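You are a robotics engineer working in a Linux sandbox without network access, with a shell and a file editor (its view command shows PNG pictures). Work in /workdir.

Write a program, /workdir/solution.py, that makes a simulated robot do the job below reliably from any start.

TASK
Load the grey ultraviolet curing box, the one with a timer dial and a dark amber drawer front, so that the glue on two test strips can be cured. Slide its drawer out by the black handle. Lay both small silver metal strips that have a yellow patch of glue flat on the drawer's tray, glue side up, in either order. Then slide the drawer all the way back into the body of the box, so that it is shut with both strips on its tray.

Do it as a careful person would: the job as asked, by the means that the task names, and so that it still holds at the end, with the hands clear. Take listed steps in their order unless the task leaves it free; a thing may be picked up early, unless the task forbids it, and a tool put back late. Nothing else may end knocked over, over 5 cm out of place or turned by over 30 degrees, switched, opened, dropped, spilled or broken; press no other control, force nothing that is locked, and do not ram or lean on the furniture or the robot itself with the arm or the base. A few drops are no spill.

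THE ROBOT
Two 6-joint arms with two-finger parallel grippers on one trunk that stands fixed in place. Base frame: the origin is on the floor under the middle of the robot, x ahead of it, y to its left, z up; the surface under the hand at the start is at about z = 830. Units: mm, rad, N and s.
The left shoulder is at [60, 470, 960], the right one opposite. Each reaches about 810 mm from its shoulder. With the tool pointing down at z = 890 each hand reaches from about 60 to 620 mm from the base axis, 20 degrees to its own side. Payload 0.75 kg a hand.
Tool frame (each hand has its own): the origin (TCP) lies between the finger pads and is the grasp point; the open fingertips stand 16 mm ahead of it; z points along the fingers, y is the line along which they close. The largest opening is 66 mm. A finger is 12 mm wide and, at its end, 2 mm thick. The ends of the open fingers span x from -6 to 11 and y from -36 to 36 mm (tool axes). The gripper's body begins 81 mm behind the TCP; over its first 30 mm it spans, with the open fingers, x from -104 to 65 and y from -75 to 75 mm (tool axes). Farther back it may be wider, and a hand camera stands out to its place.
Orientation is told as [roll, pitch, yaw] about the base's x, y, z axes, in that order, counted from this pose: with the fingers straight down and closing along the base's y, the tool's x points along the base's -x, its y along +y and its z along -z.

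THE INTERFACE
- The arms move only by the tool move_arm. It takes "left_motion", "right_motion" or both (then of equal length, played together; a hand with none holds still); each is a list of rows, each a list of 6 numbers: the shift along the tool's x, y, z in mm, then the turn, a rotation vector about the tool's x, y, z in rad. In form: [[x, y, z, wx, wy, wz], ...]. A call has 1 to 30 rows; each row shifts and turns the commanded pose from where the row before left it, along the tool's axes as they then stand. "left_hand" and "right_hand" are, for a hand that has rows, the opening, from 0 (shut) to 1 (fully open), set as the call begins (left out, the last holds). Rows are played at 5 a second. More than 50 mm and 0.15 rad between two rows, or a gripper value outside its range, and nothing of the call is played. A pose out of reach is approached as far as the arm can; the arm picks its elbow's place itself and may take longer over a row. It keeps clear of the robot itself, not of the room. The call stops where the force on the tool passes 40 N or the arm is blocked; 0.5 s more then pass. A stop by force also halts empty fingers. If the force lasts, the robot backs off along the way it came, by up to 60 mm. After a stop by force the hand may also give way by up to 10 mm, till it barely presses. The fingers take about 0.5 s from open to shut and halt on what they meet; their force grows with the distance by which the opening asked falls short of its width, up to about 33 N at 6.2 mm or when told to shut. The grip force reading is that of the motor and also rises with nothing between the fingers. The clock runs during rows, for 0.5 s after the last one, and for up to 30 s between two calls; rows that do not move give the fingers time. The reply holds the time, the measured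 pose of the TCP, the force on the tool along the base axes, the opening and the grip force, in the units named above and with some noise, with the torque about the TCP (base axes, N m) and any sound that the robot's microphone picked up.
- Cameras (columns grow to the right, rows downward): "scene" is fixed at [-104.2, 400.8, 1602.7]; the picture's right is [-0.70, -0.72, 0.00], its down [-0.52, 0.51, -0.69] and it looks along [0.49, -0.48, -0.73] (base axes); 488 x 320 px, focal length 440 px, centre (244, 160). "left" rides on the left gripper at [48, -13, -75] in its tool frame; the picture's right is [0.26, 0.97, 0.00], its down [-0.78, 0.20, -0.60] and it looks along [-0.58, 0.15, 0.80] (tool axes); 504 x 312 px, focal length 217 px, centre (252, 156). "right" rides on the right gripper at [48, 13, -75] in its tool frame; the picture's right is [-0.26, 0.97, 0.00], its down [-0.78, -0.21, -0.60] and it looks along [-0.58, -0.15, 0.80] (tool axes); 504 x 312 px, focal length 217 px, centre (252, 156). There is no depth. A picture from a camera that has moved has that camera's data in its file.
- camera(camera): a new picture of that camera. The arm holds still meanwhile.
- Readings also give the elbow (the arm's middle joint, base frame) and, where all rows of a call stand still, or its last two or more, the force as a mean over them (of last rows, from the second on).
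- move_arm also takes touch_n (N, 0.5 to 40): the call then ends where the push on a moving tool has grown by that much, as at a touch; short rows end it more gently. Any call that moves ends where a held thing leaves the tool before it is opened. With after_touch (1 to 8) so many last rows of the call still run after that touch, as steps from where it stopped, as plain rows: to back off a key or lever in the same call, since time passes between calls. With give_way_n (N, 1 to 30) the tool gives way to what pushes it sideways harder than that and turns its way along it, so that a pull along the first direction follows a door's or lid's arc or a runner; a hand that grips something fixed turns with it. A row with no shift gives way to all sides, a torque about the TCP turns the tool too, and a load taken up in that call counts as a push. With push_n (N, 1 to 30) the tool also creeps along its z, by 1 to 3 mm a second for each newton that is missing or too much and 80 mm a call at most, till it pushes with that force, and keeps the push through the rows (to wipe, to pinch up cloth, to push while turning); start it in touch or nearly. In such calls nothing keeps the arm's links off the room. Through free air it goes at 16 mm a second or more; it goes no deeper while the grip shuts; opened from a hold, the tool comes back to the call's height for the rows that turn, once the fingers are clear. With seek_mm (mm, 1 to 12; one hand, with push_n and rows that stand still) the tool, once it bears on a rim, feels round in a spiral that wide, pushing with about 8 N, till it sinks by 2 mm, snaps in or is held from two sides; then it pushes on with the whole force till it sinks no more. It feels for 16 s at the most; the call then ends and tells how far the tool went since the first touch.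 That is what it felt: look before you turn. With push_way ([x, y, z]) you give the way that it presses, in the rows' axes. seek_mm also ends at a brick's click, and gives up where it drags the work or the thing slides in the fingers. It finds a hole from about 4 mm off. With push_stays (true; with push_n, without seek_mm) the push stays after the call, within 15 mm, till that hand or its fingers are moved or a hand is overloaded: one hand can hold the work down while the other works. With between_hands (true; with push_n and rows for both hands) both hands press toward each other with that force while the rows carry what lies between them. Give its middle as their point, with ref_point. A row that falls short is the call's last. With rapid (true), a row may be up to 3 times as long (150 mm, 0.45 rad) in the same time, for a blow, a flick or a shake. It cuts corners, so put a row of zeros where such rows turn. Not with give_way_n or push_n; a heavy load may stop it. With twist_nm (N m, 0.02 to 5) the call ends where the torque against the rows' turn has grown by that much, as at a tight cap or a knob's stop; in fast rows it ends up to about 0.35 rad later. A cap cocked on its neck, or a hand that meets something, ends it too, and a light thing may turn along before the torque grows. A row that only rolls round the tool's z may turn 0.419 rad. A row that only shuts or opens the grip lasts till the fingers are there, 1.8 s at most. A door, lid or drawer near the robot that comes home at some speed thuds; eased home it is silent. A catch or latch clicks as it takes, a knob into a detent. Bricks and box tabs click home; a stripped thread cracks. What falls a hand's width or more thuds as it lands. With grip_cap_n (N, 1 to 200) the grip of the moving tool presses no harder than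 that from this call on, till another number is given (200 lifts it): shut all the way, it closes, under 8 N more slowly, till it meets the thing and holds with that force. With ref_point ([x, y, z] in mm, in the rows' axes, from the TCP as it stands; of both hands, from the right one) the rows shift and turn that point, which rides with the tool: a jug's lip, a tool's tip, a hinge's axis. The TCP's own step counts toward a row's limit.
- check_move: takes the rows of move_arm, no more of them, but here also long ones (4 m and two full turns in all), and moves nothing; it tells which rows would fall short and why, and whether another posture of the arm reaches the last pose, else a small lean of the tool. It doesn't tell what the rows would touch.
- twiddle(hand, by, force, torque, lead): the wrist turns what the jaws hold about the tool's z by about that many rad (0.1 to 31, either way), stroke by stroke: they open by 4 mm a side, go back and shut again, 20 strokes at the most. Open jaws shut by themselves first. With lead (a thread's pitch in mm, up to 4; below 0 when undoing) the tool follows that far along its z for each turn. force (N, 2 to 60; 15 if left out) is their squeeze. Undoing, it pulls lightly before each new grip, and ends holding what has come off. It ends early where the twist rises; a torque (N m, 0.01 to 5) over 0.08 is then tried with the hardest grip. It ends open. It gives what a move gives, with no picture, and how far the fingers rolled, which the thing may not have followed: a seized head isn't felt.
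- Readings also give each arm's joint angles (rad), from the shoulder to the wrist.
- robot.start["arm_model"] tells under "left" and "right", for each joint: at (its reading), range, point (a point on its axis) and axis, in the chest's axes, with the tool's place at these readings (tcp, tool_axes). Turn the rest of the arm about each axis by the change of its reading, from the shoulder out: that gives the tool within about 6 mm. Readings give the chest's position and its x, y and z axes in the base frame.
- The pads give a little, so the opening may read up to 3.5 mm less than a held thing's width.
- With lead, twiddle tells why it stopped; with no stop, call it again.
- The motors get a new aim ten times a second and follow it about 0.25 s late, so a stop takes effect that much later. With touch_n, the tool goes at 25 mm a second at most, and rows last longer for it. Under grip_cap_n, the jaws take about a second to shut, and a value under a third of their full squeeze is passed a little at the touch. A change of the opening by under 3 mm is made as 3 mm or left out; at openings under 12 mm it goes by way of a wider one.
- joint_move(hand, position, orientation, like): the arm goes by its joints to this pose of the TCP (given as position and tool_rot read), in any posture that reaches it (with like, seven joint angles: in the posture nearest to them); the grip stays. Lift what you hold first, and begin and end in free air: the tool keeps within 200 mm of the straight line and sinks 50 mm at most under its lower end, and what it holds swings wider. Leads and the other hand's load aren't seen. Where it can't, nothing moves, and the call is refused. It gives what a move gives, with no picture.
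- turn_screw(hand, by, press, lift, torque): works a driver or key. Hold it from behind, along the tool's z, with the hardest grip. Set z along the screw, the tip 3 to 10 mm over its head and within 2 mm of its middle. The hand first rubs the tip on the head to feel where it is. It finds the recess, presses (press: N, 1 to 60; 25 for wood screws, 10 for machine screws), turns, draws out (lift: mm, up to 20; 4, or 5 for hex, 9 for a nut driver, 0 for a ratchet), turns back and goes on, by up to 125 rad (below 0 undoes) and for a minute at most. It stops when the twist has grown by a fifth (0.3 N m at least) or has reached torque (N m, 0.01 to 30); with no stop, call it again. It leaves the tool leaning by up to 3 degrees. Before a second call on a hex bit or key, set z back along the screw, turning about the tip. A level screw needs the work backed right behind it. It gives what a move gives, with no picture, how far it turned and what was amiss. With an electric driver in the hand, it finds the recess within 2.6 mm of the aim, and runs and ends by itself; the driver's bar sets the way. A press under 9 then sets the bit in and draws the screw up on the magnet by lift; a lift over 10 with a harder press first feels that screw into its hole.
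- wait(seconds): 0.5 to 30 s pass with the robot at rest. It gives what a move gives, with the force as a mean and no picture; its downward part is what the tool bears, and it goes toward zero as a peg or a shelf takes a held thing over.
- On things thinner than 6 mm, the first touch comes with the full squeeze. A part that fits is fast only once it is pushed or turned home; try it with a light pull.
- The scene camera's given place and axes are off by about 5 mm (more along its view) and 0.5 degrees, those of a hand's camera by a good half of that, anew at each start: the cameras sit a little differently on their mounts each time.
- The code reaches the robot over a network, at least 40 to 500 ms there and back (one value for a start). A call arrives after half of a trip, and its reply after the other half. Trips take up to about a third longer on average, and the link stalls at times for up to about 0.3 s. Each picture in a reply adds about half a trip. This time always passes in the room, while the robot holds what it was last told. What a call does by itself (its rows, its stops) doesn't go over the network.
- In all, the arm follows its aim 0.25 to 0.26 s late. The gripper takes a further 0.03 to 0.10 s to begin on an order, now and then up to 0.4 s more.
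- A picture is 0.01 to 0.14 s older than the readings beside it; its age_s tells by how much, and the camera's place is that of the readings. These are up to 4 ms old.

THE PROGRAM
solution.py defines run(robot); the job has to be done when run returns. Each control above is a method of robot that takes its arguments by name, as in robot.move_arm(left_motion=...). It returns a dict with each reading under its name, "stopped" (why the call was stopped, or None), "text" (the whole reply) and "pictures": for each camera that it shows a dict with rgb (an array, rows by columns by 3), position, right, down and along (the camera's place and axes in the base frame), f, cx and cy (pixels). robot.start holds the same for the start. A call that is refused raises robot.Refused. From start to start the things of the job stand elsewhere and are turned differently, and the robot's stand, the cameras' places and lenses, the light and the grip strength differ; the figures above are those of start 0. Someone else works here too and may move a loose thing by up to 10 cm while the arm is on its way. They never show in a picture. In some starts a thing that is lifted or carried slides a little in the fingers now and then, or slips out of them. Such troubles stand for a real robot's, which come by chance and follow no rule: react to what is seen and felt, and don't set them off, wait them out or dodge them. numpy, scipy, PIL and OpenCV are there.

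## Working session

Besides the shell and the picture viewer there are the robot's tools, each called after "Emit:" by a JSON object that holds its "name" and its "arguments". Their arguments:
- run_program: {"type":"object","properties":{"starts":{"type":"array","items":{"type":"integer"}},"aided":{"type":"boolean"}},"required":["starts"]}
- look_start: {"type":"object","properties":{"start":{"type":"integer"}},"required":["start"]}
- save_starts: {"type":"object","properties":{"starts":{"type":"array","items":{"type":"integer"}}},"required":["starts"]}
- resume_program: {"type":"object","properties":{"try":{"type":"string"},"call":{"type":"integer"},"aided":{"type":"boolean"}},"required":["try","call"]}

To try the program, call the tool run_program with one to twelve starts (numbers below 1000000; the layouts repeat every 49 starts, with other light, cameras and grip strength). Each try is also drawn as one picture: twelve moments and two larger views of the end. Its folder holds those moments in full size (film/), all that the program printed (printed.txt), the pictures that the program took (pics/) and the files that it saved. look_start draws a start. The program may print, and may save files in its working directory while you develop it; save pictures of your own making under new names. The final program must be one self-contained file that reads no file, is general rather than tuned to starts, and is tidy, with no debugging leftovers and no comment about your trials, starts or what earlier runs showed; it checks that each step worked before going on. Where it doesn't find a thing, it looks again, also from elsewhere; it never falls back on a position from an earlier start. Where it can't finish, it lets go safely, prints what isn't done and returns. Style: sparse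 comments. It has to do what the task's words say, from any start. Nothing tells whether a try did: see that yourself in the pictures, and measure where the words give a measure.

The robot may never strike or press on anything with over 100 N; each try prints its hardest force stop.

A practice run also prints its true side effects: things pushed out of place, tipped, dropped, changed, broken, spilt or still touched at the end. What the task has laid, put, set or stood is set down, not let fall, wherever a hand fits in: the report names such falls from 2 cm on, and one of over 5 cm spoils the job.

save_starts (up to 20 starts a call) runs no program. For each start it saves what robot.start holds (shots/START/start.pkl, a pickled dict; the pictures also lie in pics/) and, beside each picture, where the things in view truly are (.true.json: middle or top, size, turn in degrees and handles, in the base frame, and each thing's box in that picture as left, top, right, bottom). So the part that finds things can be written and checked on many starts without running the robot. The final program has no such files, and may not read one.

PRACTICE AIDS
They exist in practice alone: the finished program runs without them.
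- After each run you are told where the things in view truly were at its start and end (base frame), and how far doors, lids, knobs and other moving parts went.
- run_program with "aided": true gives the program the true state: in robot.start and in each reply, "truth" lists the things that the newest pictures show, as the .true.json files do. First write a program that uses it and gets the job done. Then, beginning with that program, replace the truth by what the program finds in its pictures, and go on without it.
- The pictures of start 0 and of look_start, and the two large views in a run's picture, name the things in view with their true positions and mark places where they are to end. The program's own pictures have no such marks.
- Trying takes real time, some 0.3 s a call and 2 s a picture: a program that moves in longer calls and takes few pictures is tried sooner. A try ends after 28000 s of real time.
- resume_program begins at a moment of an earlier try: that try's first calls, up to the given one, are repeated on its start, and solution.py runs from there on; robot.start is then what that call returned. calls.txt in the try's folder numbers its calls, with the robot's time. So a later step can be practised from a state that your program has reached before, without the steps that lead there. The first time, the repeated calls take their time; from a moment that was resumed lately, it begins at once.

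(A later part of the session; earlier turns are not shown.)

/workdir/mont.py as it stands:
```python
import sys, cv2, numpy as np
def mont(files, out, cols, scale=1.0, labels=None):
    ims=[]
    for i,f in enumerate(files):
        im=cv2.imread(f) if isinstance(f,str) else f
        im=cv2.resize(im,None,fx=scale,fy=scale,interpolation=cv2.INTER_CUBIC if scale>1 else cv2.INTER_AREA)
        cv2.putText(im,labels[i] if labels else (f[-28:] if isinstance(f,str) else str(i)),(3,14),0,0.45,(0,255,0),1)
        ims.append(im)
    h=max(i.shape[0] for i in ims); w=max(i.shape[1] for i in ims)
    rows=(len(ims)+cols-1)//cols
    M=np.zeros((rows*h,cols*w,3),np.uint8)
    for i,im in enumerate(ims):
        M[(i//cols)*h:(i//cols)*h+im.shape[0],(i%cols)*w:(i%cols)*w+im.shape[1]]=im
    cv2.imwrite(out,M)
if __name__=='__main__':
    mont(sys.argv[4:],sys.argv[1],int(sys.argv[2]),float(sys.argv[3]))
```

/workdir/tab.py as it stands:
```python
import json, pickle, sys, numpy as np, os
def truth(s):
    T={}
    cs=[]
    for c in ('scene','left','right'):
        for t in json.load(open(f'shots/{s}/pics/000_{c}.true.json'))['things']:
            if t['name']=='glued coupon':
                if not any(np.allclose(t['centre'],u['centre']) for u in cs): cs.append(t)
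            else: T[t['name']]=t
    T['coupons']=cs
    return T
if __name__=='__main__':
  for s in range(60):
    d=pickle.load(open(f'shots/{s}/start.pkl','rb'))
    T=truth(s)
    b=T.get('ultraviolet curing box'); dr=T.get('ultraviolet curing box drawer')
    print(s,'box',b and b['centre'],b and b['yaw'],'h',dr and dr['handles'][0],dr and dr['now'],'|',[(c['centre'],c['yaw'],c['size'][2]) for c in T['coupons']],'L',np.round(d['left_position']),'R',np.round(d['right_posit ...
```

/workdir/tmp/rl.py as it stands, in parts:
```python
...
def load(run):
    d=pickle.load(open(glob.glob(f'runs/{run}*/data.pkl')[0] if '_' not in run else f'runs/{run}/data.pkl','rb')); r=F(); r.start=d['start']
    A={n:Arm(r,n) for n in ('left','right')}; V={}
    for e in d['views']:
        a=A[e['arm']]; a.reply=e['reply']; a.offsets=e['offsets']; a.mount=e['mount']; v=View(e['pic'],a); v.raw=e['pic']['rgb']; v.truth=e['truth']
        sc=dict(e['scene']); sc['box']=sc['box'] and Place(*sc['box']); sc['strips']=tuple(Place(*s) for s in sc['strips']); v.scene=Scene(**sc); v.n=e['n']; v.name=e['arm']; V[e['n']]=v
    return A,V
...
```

Emit:
{"name": "run_program", "arguments": {"starts": [118,119,120,121,123,124,127,128,129,130,131], "aided": true}}

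```text
start 118: the program ran to its end; ended at 334 s after 169 calls; force stops 2, the hardest at 40 N; side effects: none; picture: runs/027_start118/film.png
truly, at the start (base frame, mm): ultraviolet curing box drawer middle [637.0, 100.0, 867.0], slid to 0.0 (shut 0.0, open 200.0); glued coupon middle [327.0, -211.0, 834.0], turned 103.0 degrees; glued coupon middle [412.0, -13.0, 835.0], turned 155.0 degrees; ultraviolet curing box start button middle [547.0, 150.0, 978.0], slid to -0.0 (shut 0.0, open 3.0); ultraviolet curing box power button middle [547.0, 215.0, 978.0], slid to -0.0 (shut 0.0, open 3.0); ultraviolet curing box timer dial middle [540.0, 0.0, 1002.0], turned to 0.0 degrees (shut 0.0, open 160.0); ultraviolet curing box middle [700.0, 100.0, 945.0], turned -90.0 degrees; sheet mould middle [527.0, 460.0, 841.0], turned -90.0 degrees; mould top plate middle [596.0, 460.0, 853.0], turned -90.0 degrees; sixth compounding bench drawer middle [482.0, 45.0, 659.0], slid to 0.0 (shut 0.0, open 360.0)
truly, at the end (base frame, mm): ultraviolet curing box drawer middle [637.0, 100.0, 867.0], slid to 0.0 (shut 0.0, open 200.0); moisture analyser power button middle [515.0, -350.0, 903.0], slid to -0.0 (shut 0.0, open 3.0); moisture analyser start button middle [515.0, -450.0, 903.0], slid to -0.0 (shut 0.0, open 3.0); sheet mould middle [527.0, 460.0, 841.0], turned -90.0 degrees; mould top plate middle [596.0, 460.0, 853.0], turned -90.0 degrees; sheet mould middle [527.0, 660.0, 841.0], turned -90.0 degrees; mould top plate middle [596.0, 660.0, 853.0], turned -90.0 degrees; compression button middle [400.0, -577.0, 836.0], turned -95.0 degrees; moisture analyser lid middle [648.0, -400.0, 964.0], turned to -0.0 degrees (shut 0.0, open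 85.0); ultraviolet curing box timer dial middle [540.0, 0.0, 1002.0], turned to 0.0 degrees (shut 0.0, open 160.0); ultraviolet curing box start button middle [547.0, 150.0, 978.0], slid to -0.0 (shut 0.0, open 3.0)
truly, parts that move: ultraviolet curing box drawer slides from 0 (shut) to 200 (open) mm: 0 at the start, 0 to 200 on the way, 0 at the end; ultraviolet curing box start button slides from 0 (shut) to 3 (open) mm: -0 at the start, -0 to -0 on the way, -0 at the end; ultraviolet curing box power button slides from 0 (shut) to 3 (open) mm: -0 at the start, -0 to -0 on the way, -0 at the end; ultraviolet curing box timer dial turns from 0 (shut) to 160 (open) degrees: 0 at the start, 0 to 0 on the way, 0 at the end; sixth compounding bench drawer slides from 0 (shut) to 360 (open) mm: 0 at the start, 0 to 0 on the way, 0 at the end; moisture analyser start button slides from 0 (shut) to 3 (open) mm: -0 at the start, -0 to -0 on the way, -0 at the end; moisture analyser lid turns from 0 (shut) to 85 (open) degrees: -0 at the start, -0 to -0 on the way, -0 at the end; moisture analyser power button slides from 0 (shut) to 3 (open) mm: -0 at the start, -0 to -0 on the way, -0 at the end
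Done: the drawer is shut with both strips on its tray.
i k8 (2) O (199) T LETGO i T LETGO i T T LETGO T (199) S (3) | on ['(100 -58 862 100)', '(165 -77 862 50)'] calls 169 pics 26 cpu 16 F slip slip F slip

start 119: the program ran to its end; ended at 294 s after 155 calls; force stops 0; side effects: none; picture: runs/027_start119/film.png
truly, at the start (base frame, mm): ultraviolet curing box drawer middle [587.0, 100.0, 867.0], slid to 0.0 (shut 0.0, open 200.0); glued coupon middle [423.0, -68.0, 834.0], turned 3.0 degrees; glued coupon middle [482.0, -243.0, 835.0], turned -125.0 degrees; ultraviolet curing box timer dial middle [490.0, 0.0, 1002.0], turned to 0.0 degrees (shut 0.0, open 160.0); hot press pump lever middle [513.0, 845.0, 1073.0], turned to -0.0 degrees (shut 0.0, open 28.0); sheet mould middle [477.0, 660.0, 841.0], turned -90.0 degrees; mould top plate middle [546.0, 660.0, 853.0], turned -90.0 degrees; moisture analyser lid middle [598.0, -400.0, 964.0], turned to -0.0 degrees (shut 0.0, open 85.0); ultraviolet curing box middle [650.0, 100.0, 945.0], turned -90.0 degrees; sheet mould middle [477.0, 460.0, 841.0], turned -90.0 degrees; mould top plate middle [546.0, 460.0, 853.0], turned -90.0 degrees; hot press lower platen middle [600.0, 1050.0, 1041.0], slid to -0.0 (shut 0.0, open 84.0); moisture analyser middle [600.0, -400.0, 905.0], turned -90.0 degrees
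truly, at the end (base frame, mm): ultraviolet curing box drawer middle [587.0, 100.0, 867.0], slid to 0.0 (shut 0.0, open 200.0); moisture analyser power button middle [465.0, -350.0, 903.0], slid to -0.0 (shut 0.0, open 3.0); moisture analyser start button middle [465.0, -450.0, 903.0], slid to -0.0 (shut 0.0, open 3.0); sheet mould middle [477.0, 460.0, 841.0], turned -90.0 degrees; mould top plate middle [546.0, 460.0, 853.0], turned -90.0 degrees; moisture analyser lid middle [598.0, -400.0, 964.0], turned to -0.0 degrees (shut 0.0, open 85.0); ultraviolet curing box timer dial middle [490.0, 0.0, 1002.0], turned to 0.0 degrees (shut 0.0, open 160.0); ultraviolet curing box start button middle [497.0, 150.0, 978.0], slid to -0.0 (shut 0.0, open 3.0); moisture analyser middle [600.0, -400.0, 905.0], turned -90.0 degrees
truly, parts that move: ultraviolet curing box drawer slides from 0 (shut) to 200 (open) mm: 0 at the start, 0 to 200 on the way, 0 at the end; ultraviolet curing box timer dial turns from 0 (shut) to 160 (open) degrees: 0 at the start, 0 to 0 on the way, 0 at the end; hot press pump lever turns from 0 (shut) to 28 (open) degrees: -0 at the start, -0 to -0 on the way, -0 at the end; moisture analyser lid turns from 0 (shut) to 85 (open) degrees: -0 at the start, -0 to -0 on the way, -0 at the end; hot press lower platen slides from 0 (shut) to 84 (open) mm: -0 at the start, -0 to -0 on the way, -0 at the end; ultraviolet curing box start button slides from 0 (shut) to 3 (open) mm: -0 at the start, -0 to -0 on the way, -0 at the end; ultraviolet curing box power button slides from 0 (shut) to 3 (open) mm: -0 at the start, -0 to -0 on the way, -0 at the end; moisture analyser power button slides from 0 (shut) to 3 (open) mm: -0 at the start, -0 to -0 on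 the way, -0 at the end
Done: the drawer is shut with both strips on its tray.
i r i r i (2) O (200) T i T i (200) S (2) | on ['(171 -66 862 40)', '(113 -21 862 -117)'] calls 155 pics 23 cpu 15

start 120: the program ran to its end; ended at 262 s after 129 calls; force stops 0; side effects: none; picture: runs/027_start120/film.png
truly, at the start (base frame, mm): ultraviolet curing box drawer middle [687.0, 150.0, 867.0], slid to 0.0 (shut 0.0, open 200.0); glued coupon middle [432.0, -32.0, 834.0], turned -75.0 degrees; glued coupon middle [448.0, -147.0, 835.0], turned 76.0 degrees; ultraviolet curing box power button middle [597.0, 265.0, 978.0], slid to -0.0 (shut 0.0, open 3.0); ultraviolet curing box start button middle [597.0, 200.0, 978.0], slid to -0.0 (shut 0.0, open 3.0); ultraviolet curing box timer dial middle [590.0, 50.0, 1002.0], turned to 0.0 degrees (shut 0.0, open 160.0); moisture analyser power button middle [565.0, -300.0, 903.0], slid to -0.0 (shut 0.0, open 3.0); ultraviolet curing box middle [750.0, 150.0, 945.0], turned -90.0 degrees; sheet mould middle [577.0, 510.0, 841.0], turned -90.0 degrees; mould top plate middle [646.0, 510.0, 853.0], turned -90.0 degrees
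truly, at the end (base frame, mm): ultraviolet curing box drawer middle [687.0, 150.0, 867.0], slid to 0.0 (shut 0.0, open 200.0); moisture analyser power button middle [565.0, -300.0, 903.0], slid to -0.0 (shut 0.0, open 3.0); moisture analyser start button middle [565.0, -400.0, 903.0], slid to -0.0 (shut 0.0, open 3.0); compression button middle [382.0, -570.0, 836.0], turned -95.0 degrees; sheet mould middle [577.0, 510.0, 841.0], turned -90.0 degrees; mould top plate middle [646.0, 510.0, 853.0], turned -90.0 degrees; ultraviolet curing box start button middle [597.0, 200.0, 978.0], slid to -0.0 (shut 0.0, open 3.0); moisture analyser lid middle [698.0, -350.0, 964.0], turned to -0.0 degrees (shut 0.0, open 85.0); sheet mould middle [577.0, 710.0, 841.0], turned -90.0 degrees
truly, parts that move: ultraviolet curing box drawer slides from 0 (shut) to 200 (open) mm: 0 at the start, 0 to 200 on the way, 0 at the end; ultraviolet curing box power button slides from 0 (shut) to 3 (open) mm: -0 at the start, -0 to -0 on the way, -0 at the end; ultraviolet curing box start button slides from 0 (shut) to 3 (open) mm: -0 at the start, -0 to -0 on the way, -0 at the end; ultraviolet curing box timer dial turns from 0 (shut) to 160 (open) degrees: 0 at the start, 0 to 0 on the way, 0 at the end; moisture analyser power button slides from 0 (shut) to 3 (open) mm: -0 at the start, -0 to -0 on the way, -0 at the end; moisture analyser lid turns from 0 (shut) to 85 (open) degrees: -0 at the start, -0 to -0 on the way, -0 at the end; moisture analyser start button slides from 0 (shut) to 3 (open) mm: -0 at the start, -0 to -0 on the way, -0 at the end; sixth compounding bench drawer slides from 0 (shut) to 360 (open) mm: 0 at the start, 0 to 0 on the way, 0 at the end
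Done: the drawer is shut with both strips on its tray.
i i r (2) O (199) i T i T i (199) S (1) | on ['(123 -58 862 -91)', '(171 -44 862 73)'] calls 129 pics 22 cpu 7

start 121: the program ran to its end; ended at 276 s after 136 calls; force stops 1, the hardest at 40 N; side effects: none; picture: runs/027_start121/film.png
truly, at the start (base frame, mm): ultraviolet curing box drawer middle [687.0, 100.0, 867.0], slid to 0.0 (shut 0.0, open 200.0); glued coupon middle [433.0, -247.0, 834.0], turned -67.0 degrees; glued coupon middle [504.0, -33.0, 835.0], turned -100.0 degrees; ultraviolet curing box start button middle [597.0, 150.0, 978.0], slid to -0.0 (shut 0.0, open 3.0); ultraviolet curing box power button middle [597.0, 215.0, 978.0], slid to -0.0 (shut 0.0, open 3.0); ultraviolet curing box timer dial middle [590.0, 0.0, 1002.0], turned to 0.0 degrees (shut 0.0, open 160.0); moisture analyser power button middle [565.0, -350.0, 903.0], slid to -0.0 (shut 0.0, open 3.0); ultraviolet curing box middle [750.0, 100.0, 945.0], turned -90.0 degrees
truly, at the end (base frame, mm): ultraviolet curing box drawer middle [687.0, 100.0, 867.0], slid to 0.0 (shut 0.0, open 200.0); moisture analyser power button middle [565.0, -350.0, 903.0], slid to -0.0 (shut 0.0, open 3.0); moisture analyser start button middle [565.0, -450.0, 903.0], slid to -0.0 (shut 0.0, open 3.0); sheet mould middle [577.0, 460.0, 841.0], turned -90.0 degrees; mould top plate middle [646.0, 460.0, 853.0], turned -90.0 degrees; compression button middle [400.0, -620.0, 836.0], turned -95.0 degrees; ultraviolet curing box timer dial middle [590.0, 0.0, 1002.0], turned to 0.0 degrees (shut 0.0, open 160.0); moisture analyser lid middle [698.0, -400.0, 964.0], turned to -0.0 degrees (shut 0.0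, open 85.0)
truly, parts that move: ultraviolet curing box drawer slides from 0 (shut) to 200 (open) mm: 0 at the start, 0 to 200 on the way, 0 at the end; ultraviolet curing box start button slides from 0 (shut) to 3 (open) mm: -0 at the start, -0 to -0 on the way, -0 at the end; ultraviolet curing box power button slides from 0 (shut) to 3 (open) mm: -0 at the start, -0 to -0 on the way, -0 at the end; ultraviolet curing box timer dial turns from 0 (shut) to 160 (open) degrees: 0 at the start, 0 to 0 on the way, 0 at the end; moisture analyser power button slides from 0 (shut) to 3 (open) mm: -0 at the start, -0 to -0 on the way, -0 at the end; moisture analyser lid turns from 0 (shut) to 85 (open) degrees: -0 at the start, -0 to -0 on the way, -0 at the end; moisture analyser start button slides from 0 (shut) to 3 (open) mm: -0 at the start, -0 to -0 on the way, -0 at the end; sixth compounding bench drawer slides from 0 (shut) to 360 (open) mm: 0 at the start, 0 to 0 on the way, 0 at the end
Done: the drawer is shut with both strips on its tray.
i k8 (3) O (200) T T LETGO T (200) S (3) | on ['(171 -67 862 -129)', '(106 -46 862 91)'] calls 136 pics 20 cpu 11 F slip

start 123: the program ran to its end; ended at 204 s after 93 calls; force stops 0; side effects: none; picture: runs/027_start123/film.png
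truly, at the start (base frame, mm): ultraviolet curing box drawer middle [637.0, 150.0, 867.0], slid to 0.0 (shut 0.0, open 200.0); glued coupon middle [467.0, -76.0, 834.0], turned 130.0 degrees; glued coupon middle [398.0, -184.0, 835.0], turned 178.0 degrees; ultraviolet curing box start button middle [547.0, 200.0, 978.0], slid to -0.0 (shut 0.0, open 3.0); ultraviolet curing box timer dial middle [540.0, 50.0, 1002.0], turned to 0.0 degrees (shut 0.0, open 160.0); ultraviolet curing box power button middle [547.0, 265.0, 978.0], slid to -0.0 (shut 0.0, open 3.0); ultraviolet curing box middle [700.0, 150.0, 945.0], turned -90.0 degrees; moisture analyser start button middle [515.0, -400.0, 903.0], slid to -0.0 (shut 0.0, open 3.0)
truly, at the end (base frame, mm): ultraviolet curing box drawer middle [637.0, 150.0, 867.0], slid to 0.0 (shut 0.0, open 200.0); moisture analyser power button middle [515.0, -300.0, 903.0], slid to -0.0 (shut 0.0, open 3.0); moisture analyser start button middle [515.0, -400.0, 903.0], slid to -0.0 (shut 0.0, open 3.0); sheet mould middle [527.0, 510.0, 841.0], turned -90.0 degrees; mould top plate middle [596.0, 510.0, 853.0], turned -90.0 degrees; moisture analyser lid middle [648.0, -350.0, 964.0], turned to -0.0 degrees (shut 0.0, open 85.0); ultraviolet curing box start button middle [548.0, 200.0, 978.0], slid to -0.0 (shut 0.0, open 3.0); sheet mould middle [527.0, 710.0, 841.0], turned -90.0 degrees; mould top plate middle [596.0, 710.0, 853.0], turned -90.0 degrees; compression button middle [400.0, -639.0, 836.0], turned -95.0 degrees
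truly, parts that move: ultraviolet curing box drawer slides from 0 (shut) to 200 (open) mm: 0 at the start, 0 to 200 on the way, 0 at the end; ultraviolet curing box start button slides from 0 (shut) to 3 (open) mm: -0 at the start, -0 to -0 on the way, -0 at the end; ultraviolet curing box timer dial turns from 0 (shut) to 160 (open) degrees: 0 at the start, 0 to 0 on the way, 0 at the end; ultraviolet curing box power button slides from 0 (shut) to 3 (open) mm: -0 at the start, -0 to -0 on the way, -0 at the end; moisture analyser start button slides from 0 (shut) to 3 (open) mm: -0 at the start, -0 to -0 on the way, -0 at the end; moisture analyser lid turns from 0 (shut) to 85 (open) degrees: -0 at the start, -0 to -0 on the way, -0 at the end; sixth compounding bench drawer slides from 0 (shut) to 360 (open) mm: 0 at the start, 0 to 0 on the way, 0 at the end; moisture analyser power button slides from 0 (shut) to 3 (open) mm: -0 at the start, -0 to -0 on the way, -0 at the end
Done: the drawer is shut with both strips on its tray.
i (-1) O (199) T T i (197) S (-1) | on ['(104 -72 862 100)', '(175 -51 862 -117)'] calls 93 pics 17 cpu 6

start 124: the program ran to its end; ended at 203 s after 95 calls; force stops 0; side effects: none; picture: runs/027_start124/film.png
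truly, at the start (base frame, mm): ultraviolet curing box drawer middle [637.0, 200.0, 867.0], slid to 0.0 (shut 0.0, open 200.0); glued coupon middle [419.0, -1.0, 834.0], turned 27.0 degrees; glued coupon middle [634.0, -12.0, 835.0], turned 45.0 degrees; ultraviolet curing box power button middle [547.0, 315.0, 978.0], slid to -0.0 (shut 0.0, open 3.0); ultraviolet curing box start button middle [547.0, 250.0, 978.0], slid to -0.0 (shut 0.0, open 3.0); ultraviolet curing box timer dial middle [540.0, 100.0, 1002.0], turned to 0.0 degrees (shut 0.0, open 160.0); moisture analyser power button middle [515.0, -250.0, 903.0], slid to -0.0 (shut 0.0, open 3.0); sheet mould middle [527.0, 560.0, 841.0], turned -90.0 degrees; mould top plate middle [596.0, 560.0, 853.0], turned -90.0 degrees; ultraviolet curing box middle [700.0, 200.0, 945.0], turned -90.0 degrees
truly, at the end (base frame, mm): ultraviolet curing box drawer middle [637.0, 200.0, 867.0], slid to 0.0 (shut 0.0, open 200.0); moisture analyser start button middle [515.0, -350.0, 903.0], slid to -0.0 (shut 0.0, open 3.0); moisture analyser power button middle [515.0, -250.0, 903.0], slid to -0.0 (shut 0.0, open 3.0); sheet mould middle [527.0, 560.0, 841.0], turned -90.0 degrees; mould top plate middle [596.0, 560.0, 853.0], turned -90.0 degrees; ultraviolet curing box start button middle [547.0, 250.0, 978.0], slid to -0.0 (shut 0.0, open 3.0); moisture analyser lid middle [648.0, -300.0, 964.0], turned to -0.0 degrees (shut 0.0, open 85.0); compression button middle [493.0, -520.0, 836.0], turned -95.0 degrees; sheet mould middle [527.0, 760.0, 841.0], turned -90.0 degrees; compression button middle [563.0, -520.0, 836.0], turned -90.0 degrees; mould top plate middle [596.0, 760.0, 853.0], turned -90.0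 degrees; beaker middle [420.0, -660.0, 879.0], turned -90.0 degrees
truly, parts that move: ultraviolet curing box drawer slides from 0 (shut) to 200 (open) mm: 0 at the start, 0 to 200 on the way, 0 at the end; ultraviolet curing box power button slides from 0 (shut) to 3 (open) mm: -0 at the start, -0 to -0 on the way, -0 at the end; ultraviolet curing box start button slides from 0 (shut) to 3 (open) mm: -0 at the start, -0 to -0 on the way, -0 at the end; ultraviolet curing box timer dial turns from 0 (shut) to 160 (open) degrees: 0 at the start, 0 to 0 on the way, 0 at the end; moisture analyser power button slides from 0 (shut) to 3 (open) mm: -0 at the start, -0 to -0 on the way, -0 at the end; moisture analyser lid turns from 0 (shut) to 85 (open) degrees: -0 at the start, -0 to -0 on the way, -0 at the end; sixth compounding bench drawer slides from 0 (shut) to 360 (open) mm: 0 at the start, 0 to 0 on the way, 0 at the end; moisture analyser start button slides from 0 (shut) to 3 (open) mm: -0 at the start, -0 to -0 on the way, -0 at the end
Done: the drawer is shut with both strips on its tray.
i i (1) O (199) T T (197) S (1) | on ['(91 -50 862 99)', '(169 -52 862 72)'] calls 95 pics 16 cpu 5

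start 127: the program ran to its end; ended at 221 s after 94 calls; force stops 0; side effects: none; picture: runs/027_start127/film.png
truly, at the start (base frame, mm): ultraviolet curing box drawer middle [587.0, 150.0, 867.0], slid to 0.0 (shut 0.0, open 200.0); glued coupon middle [466.0, -125.0, 834.0], turned -132.0 degrees; glued coupon middle [339.0, -160.0, 835.0], turned -65.0 degrees; ultraviolet curing box start button middle [497.0, 200.0, 978.0], slid to -0.0 (shut 0.0, open 3.0); ultraviolet curing box power button middle [497.0, 265.0, 978.0], slid to -0.0 (shut 0.0, open 3.0); ultraviolet curing box timer dial middle [490.0, 50.0, 1002.0], turned to 0.0 degrees (shut 0.0, open 160.0); ultraviolet curing box middle [650.0, 150.0, 945.0], turned -90.0 degrees; moisture analyser power button middle [465.0, -300.0, 903.0], slid to -0.0 (shut 0.0, open 3.0); sheet mould middle [477.0, 510.0, 841.0], turned -90.0 degrees; mould top plate middle [546.0, 510.0, 853.0], turned -90.0 degrees; sixth compounding bench drawer middle [432.0, 95.0, 659.0], slid to 0.0 (shut 0.0, open 360.0); moisture analyser lid middle [598.0, -350.0, 964.0], turned to -0.0 degrees (shut 0.0, open 85.0)
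truly, at the end (base frame, mm): ultraviolet curing box drawer middle [587.0, 150.0, 867.0], slid to 0.0 (shut 0.0, open 200.0); moisture analyser power button middle [465.0, -300.0, 903.0], slid to -0.0 (shut 0.0, open 3.0); moisture analyser start button middle [465.0, -400.0, 903.0], slid to -0.0 (shut 0.0, open 3.0); sheet mould middle [477.0, 510.0, 841.0], turned -90.0 degrees; mould top plate middle [546.0, 510.0, 853.0], turned -90.0 degrees; moisture analyser lid middle [598.0, -350.0, 964.0], turned to -0.0 degrees (shut 0.0, open 85.0); compression button middle [350.0, -523.0, 836.0], turned -95.0 degrees; ultraviolet curing box start button middle [498.0, 200.0, 978.0], slid to -0.0 (shut 0.0, open 3.0); mould top plate middle [546.0, 710.0, 853.0], turned -90.0 degrees; moisture analyser middle [600.0, -350.0, 905.0], turned -90.0 degrees; hot press pump lever middle [513.0, 895.0, 1073.0], turned to -0.0 degrees (shut 0.0, open 28.0)
truly, parts that move: ultraviolet curing box drawer slides from 0 (shut) to 200 (open) mm: 0 at the start, 0 to 200 on the way, 0 at the end; ultraviolet curing box start button slides from 0 (shut) to 3 (open) mm: -0 at the start, -0 to -0 on the way, -0 at the end; ultraviolet curing box power button slides from 0 (shut) to 3 (open) mm: -0 at the start, -0 to -0 on the way, -0 at the end; ultraviolet curing box timer dial turns from 0 (shut) to 160 (open) degrees: 0 at the start, 0 to 0 on the way, 0 at the end; moisture analyser power button slides from 0 (shut) to 3 (open) mm: -0 at the start, -0 to -0 on the way, -0 at the end; sixth compounding bench drawer slides from 0 (shut) to 360 (open) mm: 0 at the start, 0 to 0 on the way, 0 at the end; moisture analyser lid turns from 0 (shut) to 85 (open) degrees: -0 at the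 start, -0 to -0 on the way, -0 at the end; hot press pump lever turns from 0 (shut) to 28 (open) degrees: -0 at the start, -0 to -0 on the way, -0 at the end
Done: the drawer is shut with both strips on its tray.
i (0) O (199) T T i (199) S (0) | on ['(115 -60 862 -117)', '(172 -68 862 -129)'] calls 94 pics 18 cpu 8

start 128: the program ran to its end; ended at 317 s after 170 calls; force stops 0; side effects: none; picture: runs/027_start128/film.png
truly, at the start (base frame, mm): ultraviolet curing box drawer middle [587.0, 150.0, 867.0], slid to 0.0 (shut 0.0, open 200.0); glued coupon middle [446.0, -13.0, 834.0], turned 145.0 degrees; glued coupon middle [473.0, -146.0, 835.0], turned -169.0 degrees; ultraviolet curing box power button middle [497.0, 265.0, 978.0], slid to -0.0 (shut 0.0, open 3.0); ultraviolet curing box start button middle [497.0, 200.0, 978.0], slid to -0.0 (shut 0.0, open 3.0); ultraviolet curing box timer dial middle [490.0, 50.0, 1002.0], turned to 0.0 degrees (shut 0.0, open 160.0); moisture analyser power button middle [465.0, -300.0, 903.0], slid to -0.0 (shut 0.0, open 3.0); ultraviolet curing box middle [650.0, 150.0, 945.0], turned -90.0 degrees; sheet mould middle [477.0, 510.0, 841.0], turned -90.0 degrees; mould top plate middle [546.0, 510.0, 853.0], turned -90.0 degrees; moisture analyser lid middle [598.0, -350.0, 964.0], turned to -0.0 degrees (shut 0.0, open 85.0); moisture analyser middle [600.0, -350.0, 905.0], turned -90.0 degrees; sixth compounding bench drawer middle [432.0, 95.0, 659.0], slid to 0.0 (shut 0.0, open 360.0)
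truly, at the end (base frame, mm): ultraviolet curing box drawer middle [587.0, 150.0, 867.0], slid to 0.0 (shut 0.0, open 200.0); moisture analyser power button middle [465.0, -300.0, 903.0], slid to -0.0 (shut 0.0, open 3.0); moisture analyser start button middle [465.0, -400.0, 903.0], slid to -0.0 (shut 0.0, open 3.0); sheet mould middle [477.0, 510.0, 841.0], turned -90.0 degrees; mould top plate middle [546.0, 510.0, 853.0], turned -90.0 degrees; ultraviolet curing box power button middle [497.0, 265.0, 978.0], slid to -0.0 (shut 0.0, open 3.0); moisture analyser lid middle [598.0, -350.0, 964.0], turned to -0.0 degrees (shut 0.0, open 85.0); ultraviolet curing box start button middle [497.0, 200.0, 978.0], slid to -0.0 (shut 0.0, open 3.0); compression button middle [396.0, -570.0, 836.0], turned -95.0 degrees; moisture analyser middle [600.0, -350.0, 905.0], turned -90.0 degrees; compression button middle [466.0, -570.0, 836.0], turned -90.0 degrees; ultraviolet curing box timer dial middle [490.0, 50.0, 1002.0], turned to 0.0 degrees (shut 0.0, open 160.0)
truly, parts that move: ultraviolet curing box drawer slides from 0 (shut) to 200 (open) mm: 0 at the start, 0 to 200 on the way, 0 at the end; ultraviolet curing box power button slides from 0 (shut) to 3 (open) mm: -0 at the start, -0 to -0 on the way, -0 at the end; ultraviolet curing box start button slides from 0 (shut) to 3 (open) mm: -0 at the start, -0 to -0 on the way, -0 at the end; ultraviolet curing box timer dial turns from 0 (shut) to 160 (open) degrees: 0 at the start, 0 to 0 on the way, 0 at the end; moisture analyser power button slides from 0 (shut) to 3 (open) mm: -0 at the start, -0 to -0 on the way, -0 at the end; moisture analyser lid turns from 0 (shut) to 85 (open) degrees: -0 at the start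, -0 to -0 on the way, -0 at the end; sixth compounding bench drawer slides from 0 (shut) to 360 (open) mm: 0 at the start, 0 to 0 on the way, 0 at the end; hot press pump lever turns from 0 (shut) to 28 (open) degrees: -0 at the start, -0 to -0 on the way, -0 at the end
Done: the drawer is shut with both strips on its tray.
k32 (2) O (199) T LETGO i T LETGO i T Gk16 T (199) S (2) | on ['(113 -59 862 -119)', '(168 -64 862 60)'] calls 170 pics 25 cpu 16 slip slip

start 129: the program ran to its end; ended at 288 s after 122 calls; force stops 0; side effects: none; picture: runs/027_start129/film.png
truly, at the start (base frame, mm): ultraviolet curing box drawer middle [587.0, 150.0, 867.0], slid to 0.0 (shut 0.0, open 200.0); glued coupon middle [332.0, -233.0, 834.0], turned -87.0 degrees; glued coupon middle [393.0, -35.0, 835.0], turned -90.0 degrees; hot press pump lever middle [513.0, 895.0, 1073.0], turned to -0.0 degrees (shut 0.0, open 28.0); ultraviolet curing box timer dial middle [490.0, 50.0, 1002.0], turned to 0.0 degrees (shut 0.0, open 160.0); sheet mould middle [477.0, 710.0, 841.0], turned -90.0 degrees; mould top plate middle [546.0, 710.0, 853.0], turned -90.0 degrees; sheet mould middle [477.0, 510.0, 841.0], turned -90.0 degrees; mould top plate middle [546.0, 510.0, 853.0], turned -90.0 degrees; moisture analyser lid middle [598.0, -350.0, 964.0], turned to -0.0 degrees (shut 0.0, open 85.0)
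truly, at the end (base frame, mm): ultraviolet curing box drawer middle [587.0, 150.0, 867.0], slid to 0.0 (shut 0.0, open 200.0); moisture analyser power button middle [465.0, -300.0, 903.0], slid to -0.0 (shut 0.0, open 3.0); moisture analyser start button middle [465.0, -400.0, 903.0], slid to -0.0 (shut 0.0, open 3.0); sheet mould middle [477.0, 510.0, 841.0], turned -90.0 degrees; mould top plate middle [546.0, 510.0, 853.0], turned -90.0 degrees; moisture analyser lid middle [598.0, -350.0, 964.0], turned to -0.0 degrees (shut 0.0, open 85.0); compression button middle [317.0, -570.0, 836.0], turned -95.0 degrees; ultraviolet curing box start button middle [498.0, 200.0, 978.0], slid to -0.0 (shut 0.0, open 3.0); sheet mould middle [477.0, 710.0, 841.0], turned -90.0 degrees; compression button middle [387.0, -570.0, 836.0], turned -90.0 degrees; moisture analyser middle [600.0, -350.0, 905.0], turned -90.0 degrees; ultraviolet curing box timer dial middle [490.0, 50.0, 1002.0], turned to 0.0 degrees (shut 0.0, open 160.0)
truly, parts that move: ultraviolet curing box drawer slides from 0 (shut) to 200 (open) mm: 0 at the start, 0 to 200 on the way, 0 at the end; hot press pump lever turns from 0 (shut) to 28 (open) degrees: -0 at the start, -0 to -0 on the way, -0 at the end; ultraviolet curing box timer dial turns from 0 (shut) to 160 (open) degrees: 0 at the start, 0 to 0 on the way, 0 at the end; moisture analyser lid turns from 0 (shut) to 85 (open) degrees: -0 at the start, -0 to -0 on the way, -0 at the end; ultraviolet curing box start button slides from 0 (shut) to 3 (open) mm: -0 at the start, -0 to -0 on the way, -0 at the end; ultraviolet curing box power button slides from 0 (shut) to 3 (open) mm: -0 at the start, -0 to -0 on the way, -0 at the end;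 sixth compounding bench drawer slides from 0 (shut) to 360 (open) mm: 0 at the start, 0 to 0 on the way, 0 at the end; moisture analyser power button slides from 0 (shut) to 3 (open) mm: -0 at the start, -0 to -0 on the way, -0 at the end
Done: the drawer is shut with both strips on its tray.
i r (1) O (199) i T T (199) S (1) | on ['(116 -24 862 -80)', '(171 -69 862 49)'] calls 122 pics 21 cpu 11

start 130: the program ran to its end; ended at 220 s after 110 calls; force stops 0; side effects: none; picture: runs/027_start130/film.png
truly, at the start (base frame, mm): ultraviolet curing box drawer middle [637.0, 150.0, 867.0], slid to 0.0 (shut 0.0, open 200.0); glued coupon middle [436.0, -187.0, 834.0], turned 116.0 degrees; glued coupon middle [534.0, -140.0, 835.0], turned -79.0 degrees; ultraviolet curing box start button middle [547.0, 200.0, 978.0], slid to -0.0 (shut 0.0, open 3.0); ultraviolet curing box timer dial middle [540.0, 50.0, 1002.0], turned to 0.0 degrees (shut 0.0, open 160.0); ultraviolet curing box power button middle [547.0, 265.0, 978.0], slid to -0.0 (shut 0.0, open 3.0); moisture analyser power button middle [515.0, -300.0, 903.0], slid to -0.0 (shut 0.0, open 3.0); ultraviolet curing box middle [700.0, 150.0, 945.0], turned -90.0 degrees; moisture analyser start button middle [515.0, -400.0, 903.0], slid to -0.0 (shut 0.0, open 3.0)
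truly, at the end (base frame, mm): ultraviolet curing box drawer middle [637.0, 150.0, 867.0], slid to 0.0 (shut 0.0, open 200.0); moisture analyser power button middle [515.0, -300.0, 903.0], slid to -0.0 (shut 0.0, open 3.0); moisture analyser start button middle [515.0, -400.0, 903.0], slid to -0.0 (shut 0.0, open 3.0); sheet mould middle [527.0, 510.0, 841.0], turned -90.0 degrees; mould top plate middle [596.0, 510.0, 853.0], turned -90.0 degrees; compression button middle [341.0, -570.0, 836.0], turned -95.0 degrees; moisture analyser lid middle [648.0, -350.0, 964.0], turned to -0.0 degrees (shut 0.0, open 85.0); compression button middle [411.0, -570.0, 836.0], turned -90.0 degrees; ultraviolet curing box start button middle [547.0, 200.0, 978.0], slid to -0.0 (shut 0.0, open 3.0); sheet mould middle [527.0, 710.0, 841.0], turned -90.0 degrees; mould top plate middle [596.0, 710.0, 853.0], turned -90.0 degrees; ultraviolet curing box timer dial middle [540.0, 50.0, 1002.0], turned to 0.0 degrees (shut 0.0, open 160.0)
truly, parts that move: ultraviolet curing box drawer slides from 0 (shut) to 200 (open) mm: 0 at the start, 0 to 200 on the way, 0 at the end; ultraviolet curing box start button slides from 0 (shut) to 3 (open) mm: -0 at the start, -0 to -0 on the way, -0 at the end; ultraviolet curing box timer dial turns from 0 (shut) to 160 (open) degrees: 0 at the start, 0 to 0 on the way, 0 at the end; ultraviolet curing box power button slides from 0 (shut) to 3 (open) mm: -0 at the start, -0 to -0 on the way, -0 at the end; moisture analyser power button slides from 0 (shut) to 3 (open) mm: -0 at the start, -0 to -0 on the way, -0 at the end; moisture analyser start button slides from 0 (shut) to 3 (open) mm: -0 at the start, -0 to -0 on the way, -0 at the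 end; moisture analyser lid turns from 0 (shut) to 85 (open) degrees: -0 at the start, -0 to -0 on the way, -0 at the end; sixth compounding bench drawer slides from 0 (shut) to 360 (open) mm: 0 at the start, 0 to 0 on the way, 0 at the end
Done: the drawer is shut with both strips on its tray.
i (2) O (199) T r LETGO i T (200) S (2) | on ['(167 -65 862 -128)', '(89 -48 862 100)'] calls 110 pics 19 cpu 9 slip

start 131: the program ran to its end; ended at 239 s after 126 calls; force stops 0; side effects: none; picture: runs/027_start131/film.png
truly, at the start (base frame, mm): ultraviolet curing box drawer middle [637.0, 150.0, 867.0], slid to 0.0 (shut 0.0, open 200.0); glued coupon middle [486.0, -178.0, 834.0], turned 75.0 degrees; glued coupon middle [633.0, -169.0, 835.0], turned -80.0 degrees; ultraviolet curing box start button middle [547.0, 200.0, 978.0], slid to -0.0 (shut 0.0, open 3.0); ultraviolet curing box power button middle [547.0, 265.0, 978.0], slid to -0.0 (shut 0.0, open 3.0); ultraviolet curing box timer dial middle [540.0, 50.0, 1002.0], turned to 0.0 degrees (shut 0.0, open 160.0); ultraviolet curing box middle [700.0, 150.0, 945.0], turned -90.0 degrees; moisture analyser power button middle [515.0, -300.0, 903.0], slid to -0.0 (shut 0.0, open 3.0); sheet mould middle [527.0, 510.0, 841.0], turned -90.0 degrees; mould top plate middle [596.0, 510.0, 853.0], turned -90.0 degrees; sixth compounding bench drawer middle [482.0, 95.0, 659.0], slid to 0.0 (shut 0.0, open 360.0)
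truly, at the end (base frame, mm): ultraviolet curing box drawer middle [637.0, 150.0, 867.0], slid to 0.0 (shut 0.0, open 200.0); moisture analyser power button middle [515.0, -300.0, 903.0], slid to -0.0 (shut 0.0, open 3.0); moisture analyser start button middle [515.0, -400.0, 903.0], slid to -0.0 (shut 0.0, open 3.0); sheet mould middle [527.0, 510.0, 841.0], turned -90.0 degrees; mould top plate middle [596.0, 510.0, 853.0], turned -90.0 degrees; moisture analyser lid middle [648.0, -350.0, 964.0], turned to -0.0 degrees (shut 0.0, open 85.0); ultraviolet curing box start button middle [547.0, 200.0, 978.0], slid to -0.0 (shut 0.0, open 3.0); sheet mould middle [527.0, 710.0, 841.0], turned -90.0 degrees; mould top plate middle [596.0, 710.0, 853.0], turned -90.0 degrees; ultraviolet curing box timer dial middle [540.0, 50.0, 1002.0], turned to 0.0 degrees (shut 0.0, open 160.0); moisture analyser middle [650.0, -350.0, 905.0], turned -90.0 degrees
truly, parts that move: ultraviolet curing box drawer slides from 0 (shut) to 200 (open) mm: 0 at the start, 0 to 200 on the way, 0 at the end; ultraviolet curing box start button slides from 0 (shut) to 3 (open) mm: -0 at the start, -0 to -0 on the way, -0 at the end; ultraviolet curing box power button slides from 0 (shut) to 3 (open) mm: -0 at the start, -0 to -0 on the way, -0 at the end; ultraviolet curing box timer dial turns from 0 (shut) to 160 (open) degrees: 0 at the start, 0 to 0 on the way, 0 at the end; moisture analyser power button slides from 0 (shut) to 3 (open) mm: -0 at the start, -0 to -0 on the way, -0 at the end; sixth compounding bench drawer slides from 0 (shut) to 360 (open) mm: 0 at the start, 0 to 0 on the way, 0 at the end; moisture analyser lid turns from 0 (shut) to 85 (open) degrees: -0 at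 the start, -0 to -0 on the way, -0 at the end; moisture analyser start button slides from 0 (shut) to 3 (open) mm: -0 at the start, -0 to -0 on the way, -0 at the end
Done: the drawer is shut with both strips on its tray.
i h (3) O (199) T k32 T (199) S (2) | on ['(99 -60 862 95)', '(171 -57 862 56)'] calls 126 pics 21 cpu 13
```

```bash
cd /workdir && cat > tmp/fin.py <<'E'
import pickle,glob,sys,numpy as np
for f in sorted(sum((glob.glob(f'runs/{a}*/data.pkl') for a in sys.argv[1:]),[])):
    d=pickle.load(open(f,'rb')); last=None
    for v in d['views']:
        T=v['truth'] or []
        c=[t for t in T if t['name']=='glued coupon']; dr=[t for t in T if t['name'].endswith('box drawer')]
        if len(c)==2 and dr and dr[0]['now']>100: last=c,dr[0]
    if last: print(f.split('/')[1],[([round(a-b) for a,b in zip(t['centre'],last[1]['centre'])],round(t['yaw']),t.get('tilt')) for t in last[0]])
    else: print(f,'?')
E
python tmp/fin.py 026 027; cat > tmp/sl.py <<'E'
from rl import *
for f in sorted(sum((glob.glob(f'runs/{a}*/data.pkl') for a in sys.argv[1:]),[])):
    d=pickle.load(open(f,'rb')); C=d['calls']; t0=None
    for i,(name,k,o) in enumerate(C):
        if k.get('right_hand')==0 and o['right_width']>19: t0=o['clock']; p0=np.array(o['right_position'])
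        if o.get('stopped') and 'left the tool' in o['stopped']:
            print(f.split('/')[1],i+1,'dt %.1f'%(o['clock']-t0),'moved',np.array(o['right_position'])-p0,'F',o['right_contact_force'],'w',o['right_width'],'prev w',C[i-1][2]['right_width'],C[i-1][2]['right_grasp_force'])
E
python tmp/sl.py 025 026 027
```

```text
026_start110 [([-25, -68, -1], 98, 0), ([47, -68, 0], -133, 0)]
026_start111 [([-4, -55, -1], -119, 0), ([43, -63, 0], 59, 0)]
026_start112 [([-2, -27, -1], -92, 0), ([46, -70, 0], -128, 0)]
026_start113 [([41, -76, -1], -111, 0), ([-13, -39, 0], 99, 0)]
026_start114 [([-27, -75, -1], 102, 0), ([43, -59, 0], 61, 0)]
026_start115 [([42, -69, -1], -123, 0), ([-27, -72, 0], 100, 0)]
026_start116 [([-20, -72, -1], -91, 0), ([47, -64, 0], 60, 0)]
026_start117 [([44, -60, -1], 58, 0), ([-18, -61, 0], 90, 0)]
027_start118 [([-24, -67, -1], 99, 0), ([40, -80, 0], 50, 0)]
027_start119 [([36, -66, -1], 39, 0), ([-15, -25, 0], -118, 0)]
027_start120 [([-5, -63, -1], -92, 0), ([43, -49, 0], 73, 0)]
027_start121 [([-23, -51, -1], 90, 0), ([40, -69, 0], -131, 0)]
027_start123 [([-25, -76, -1], 100, 0), ([41, -58, 0], -119, 0)]
027_start124 [([-37, -61, -1], 99, 0), ([34, -62, 0], 71, 0)]
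027_start127 [([-10, -64, -1], -119, 0), ([44, -73, 0], -132, 0)]
027_start128 [([-13, -67, -1], -121, 0), ([39, -69, 0], 60, 0)]
027_start129 [([42, -74, -1], 50, 0), ([-10, -28, 0], -79, 0)]
027_start130 [([40, -72, -1], -130, 0), ([-35, -62, 0], 99, 0)]
027_start131 [([-25, -72, -1], 97, 0), ([44, -64, 0], 59, 0)]
025_start100 109 dt 3.7 moved [ 5.8 15.7 18.6] F [-0.7, 0.0, -0.1] w 0.0 prev w 24.0 26.5
025_start100 124 dt 4.6 moved [33.3 55.4 42.9] F [-2.1, -4.5, -1.3] w 0.0 prev w 24.0 27.0
026_start111 75 dt 4.4 moved [-71.9  -7.5  23.1] F [-3.3, -0.5, -0.5] w 0.0 prev w 23.9 28.2
026_start112 36 dt 5.1 moved [  -1.  -126.6   14.2] F [-1.8, -2.7, 1.7] w 0.0 prev w 23.9 33.2
026_start112 114 dt 2.1 moved [-0.4 -2.7 17.3] F [-1.6, -4.3, 0.4] w 0.0 prev w 23.9 32.7
026_start116 70 dt 4.3 moved [36.6 42.  25.2] F [-2.5, -2.7, -0.5] w 0.0 prev w 24.0 31.0
027_start118 65 dt 4.8 moved [37.1 72.  27.2] F [-1.9, -1.0, -1.5] w 0.0 prev w 23.6 33.1
027_start118 83 dt 4.2 moved [24.9 34.3 40.9] F [-3.0, -1.7, -1.4] w 0.0 prev w 23.9 32.5
027_start118 126 dt 4.4 moved [-2.4 11.9 31.6] F [-1.0, -0.4, -1.1] w 0.0 prev w 23.9 32.8
027_start121 91 dt 2.5 moved [-1.5 -0.2 18.2] F [-2.0, -0.7, -1.2] w 0.0 prev w 24.0 33.0
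027_start128 60 dt 8.2 moved [-107.3  195.8   40.1] F [1.4, 1.9, 0.5] w 0.0 prev w 24.1 33.3
027_start128 81 dt 4.1 moved [  1.4 -15.8  35.9] F [0.2, -0.9, 1.1] w 0.0 prev w 23.7 32.7
027_start130 66 dt 5.1 moved [-86.1 -15.9  20.8] F [0.0, 0.7, 1.4] w 0.0 prev w 23.8 33.4
```

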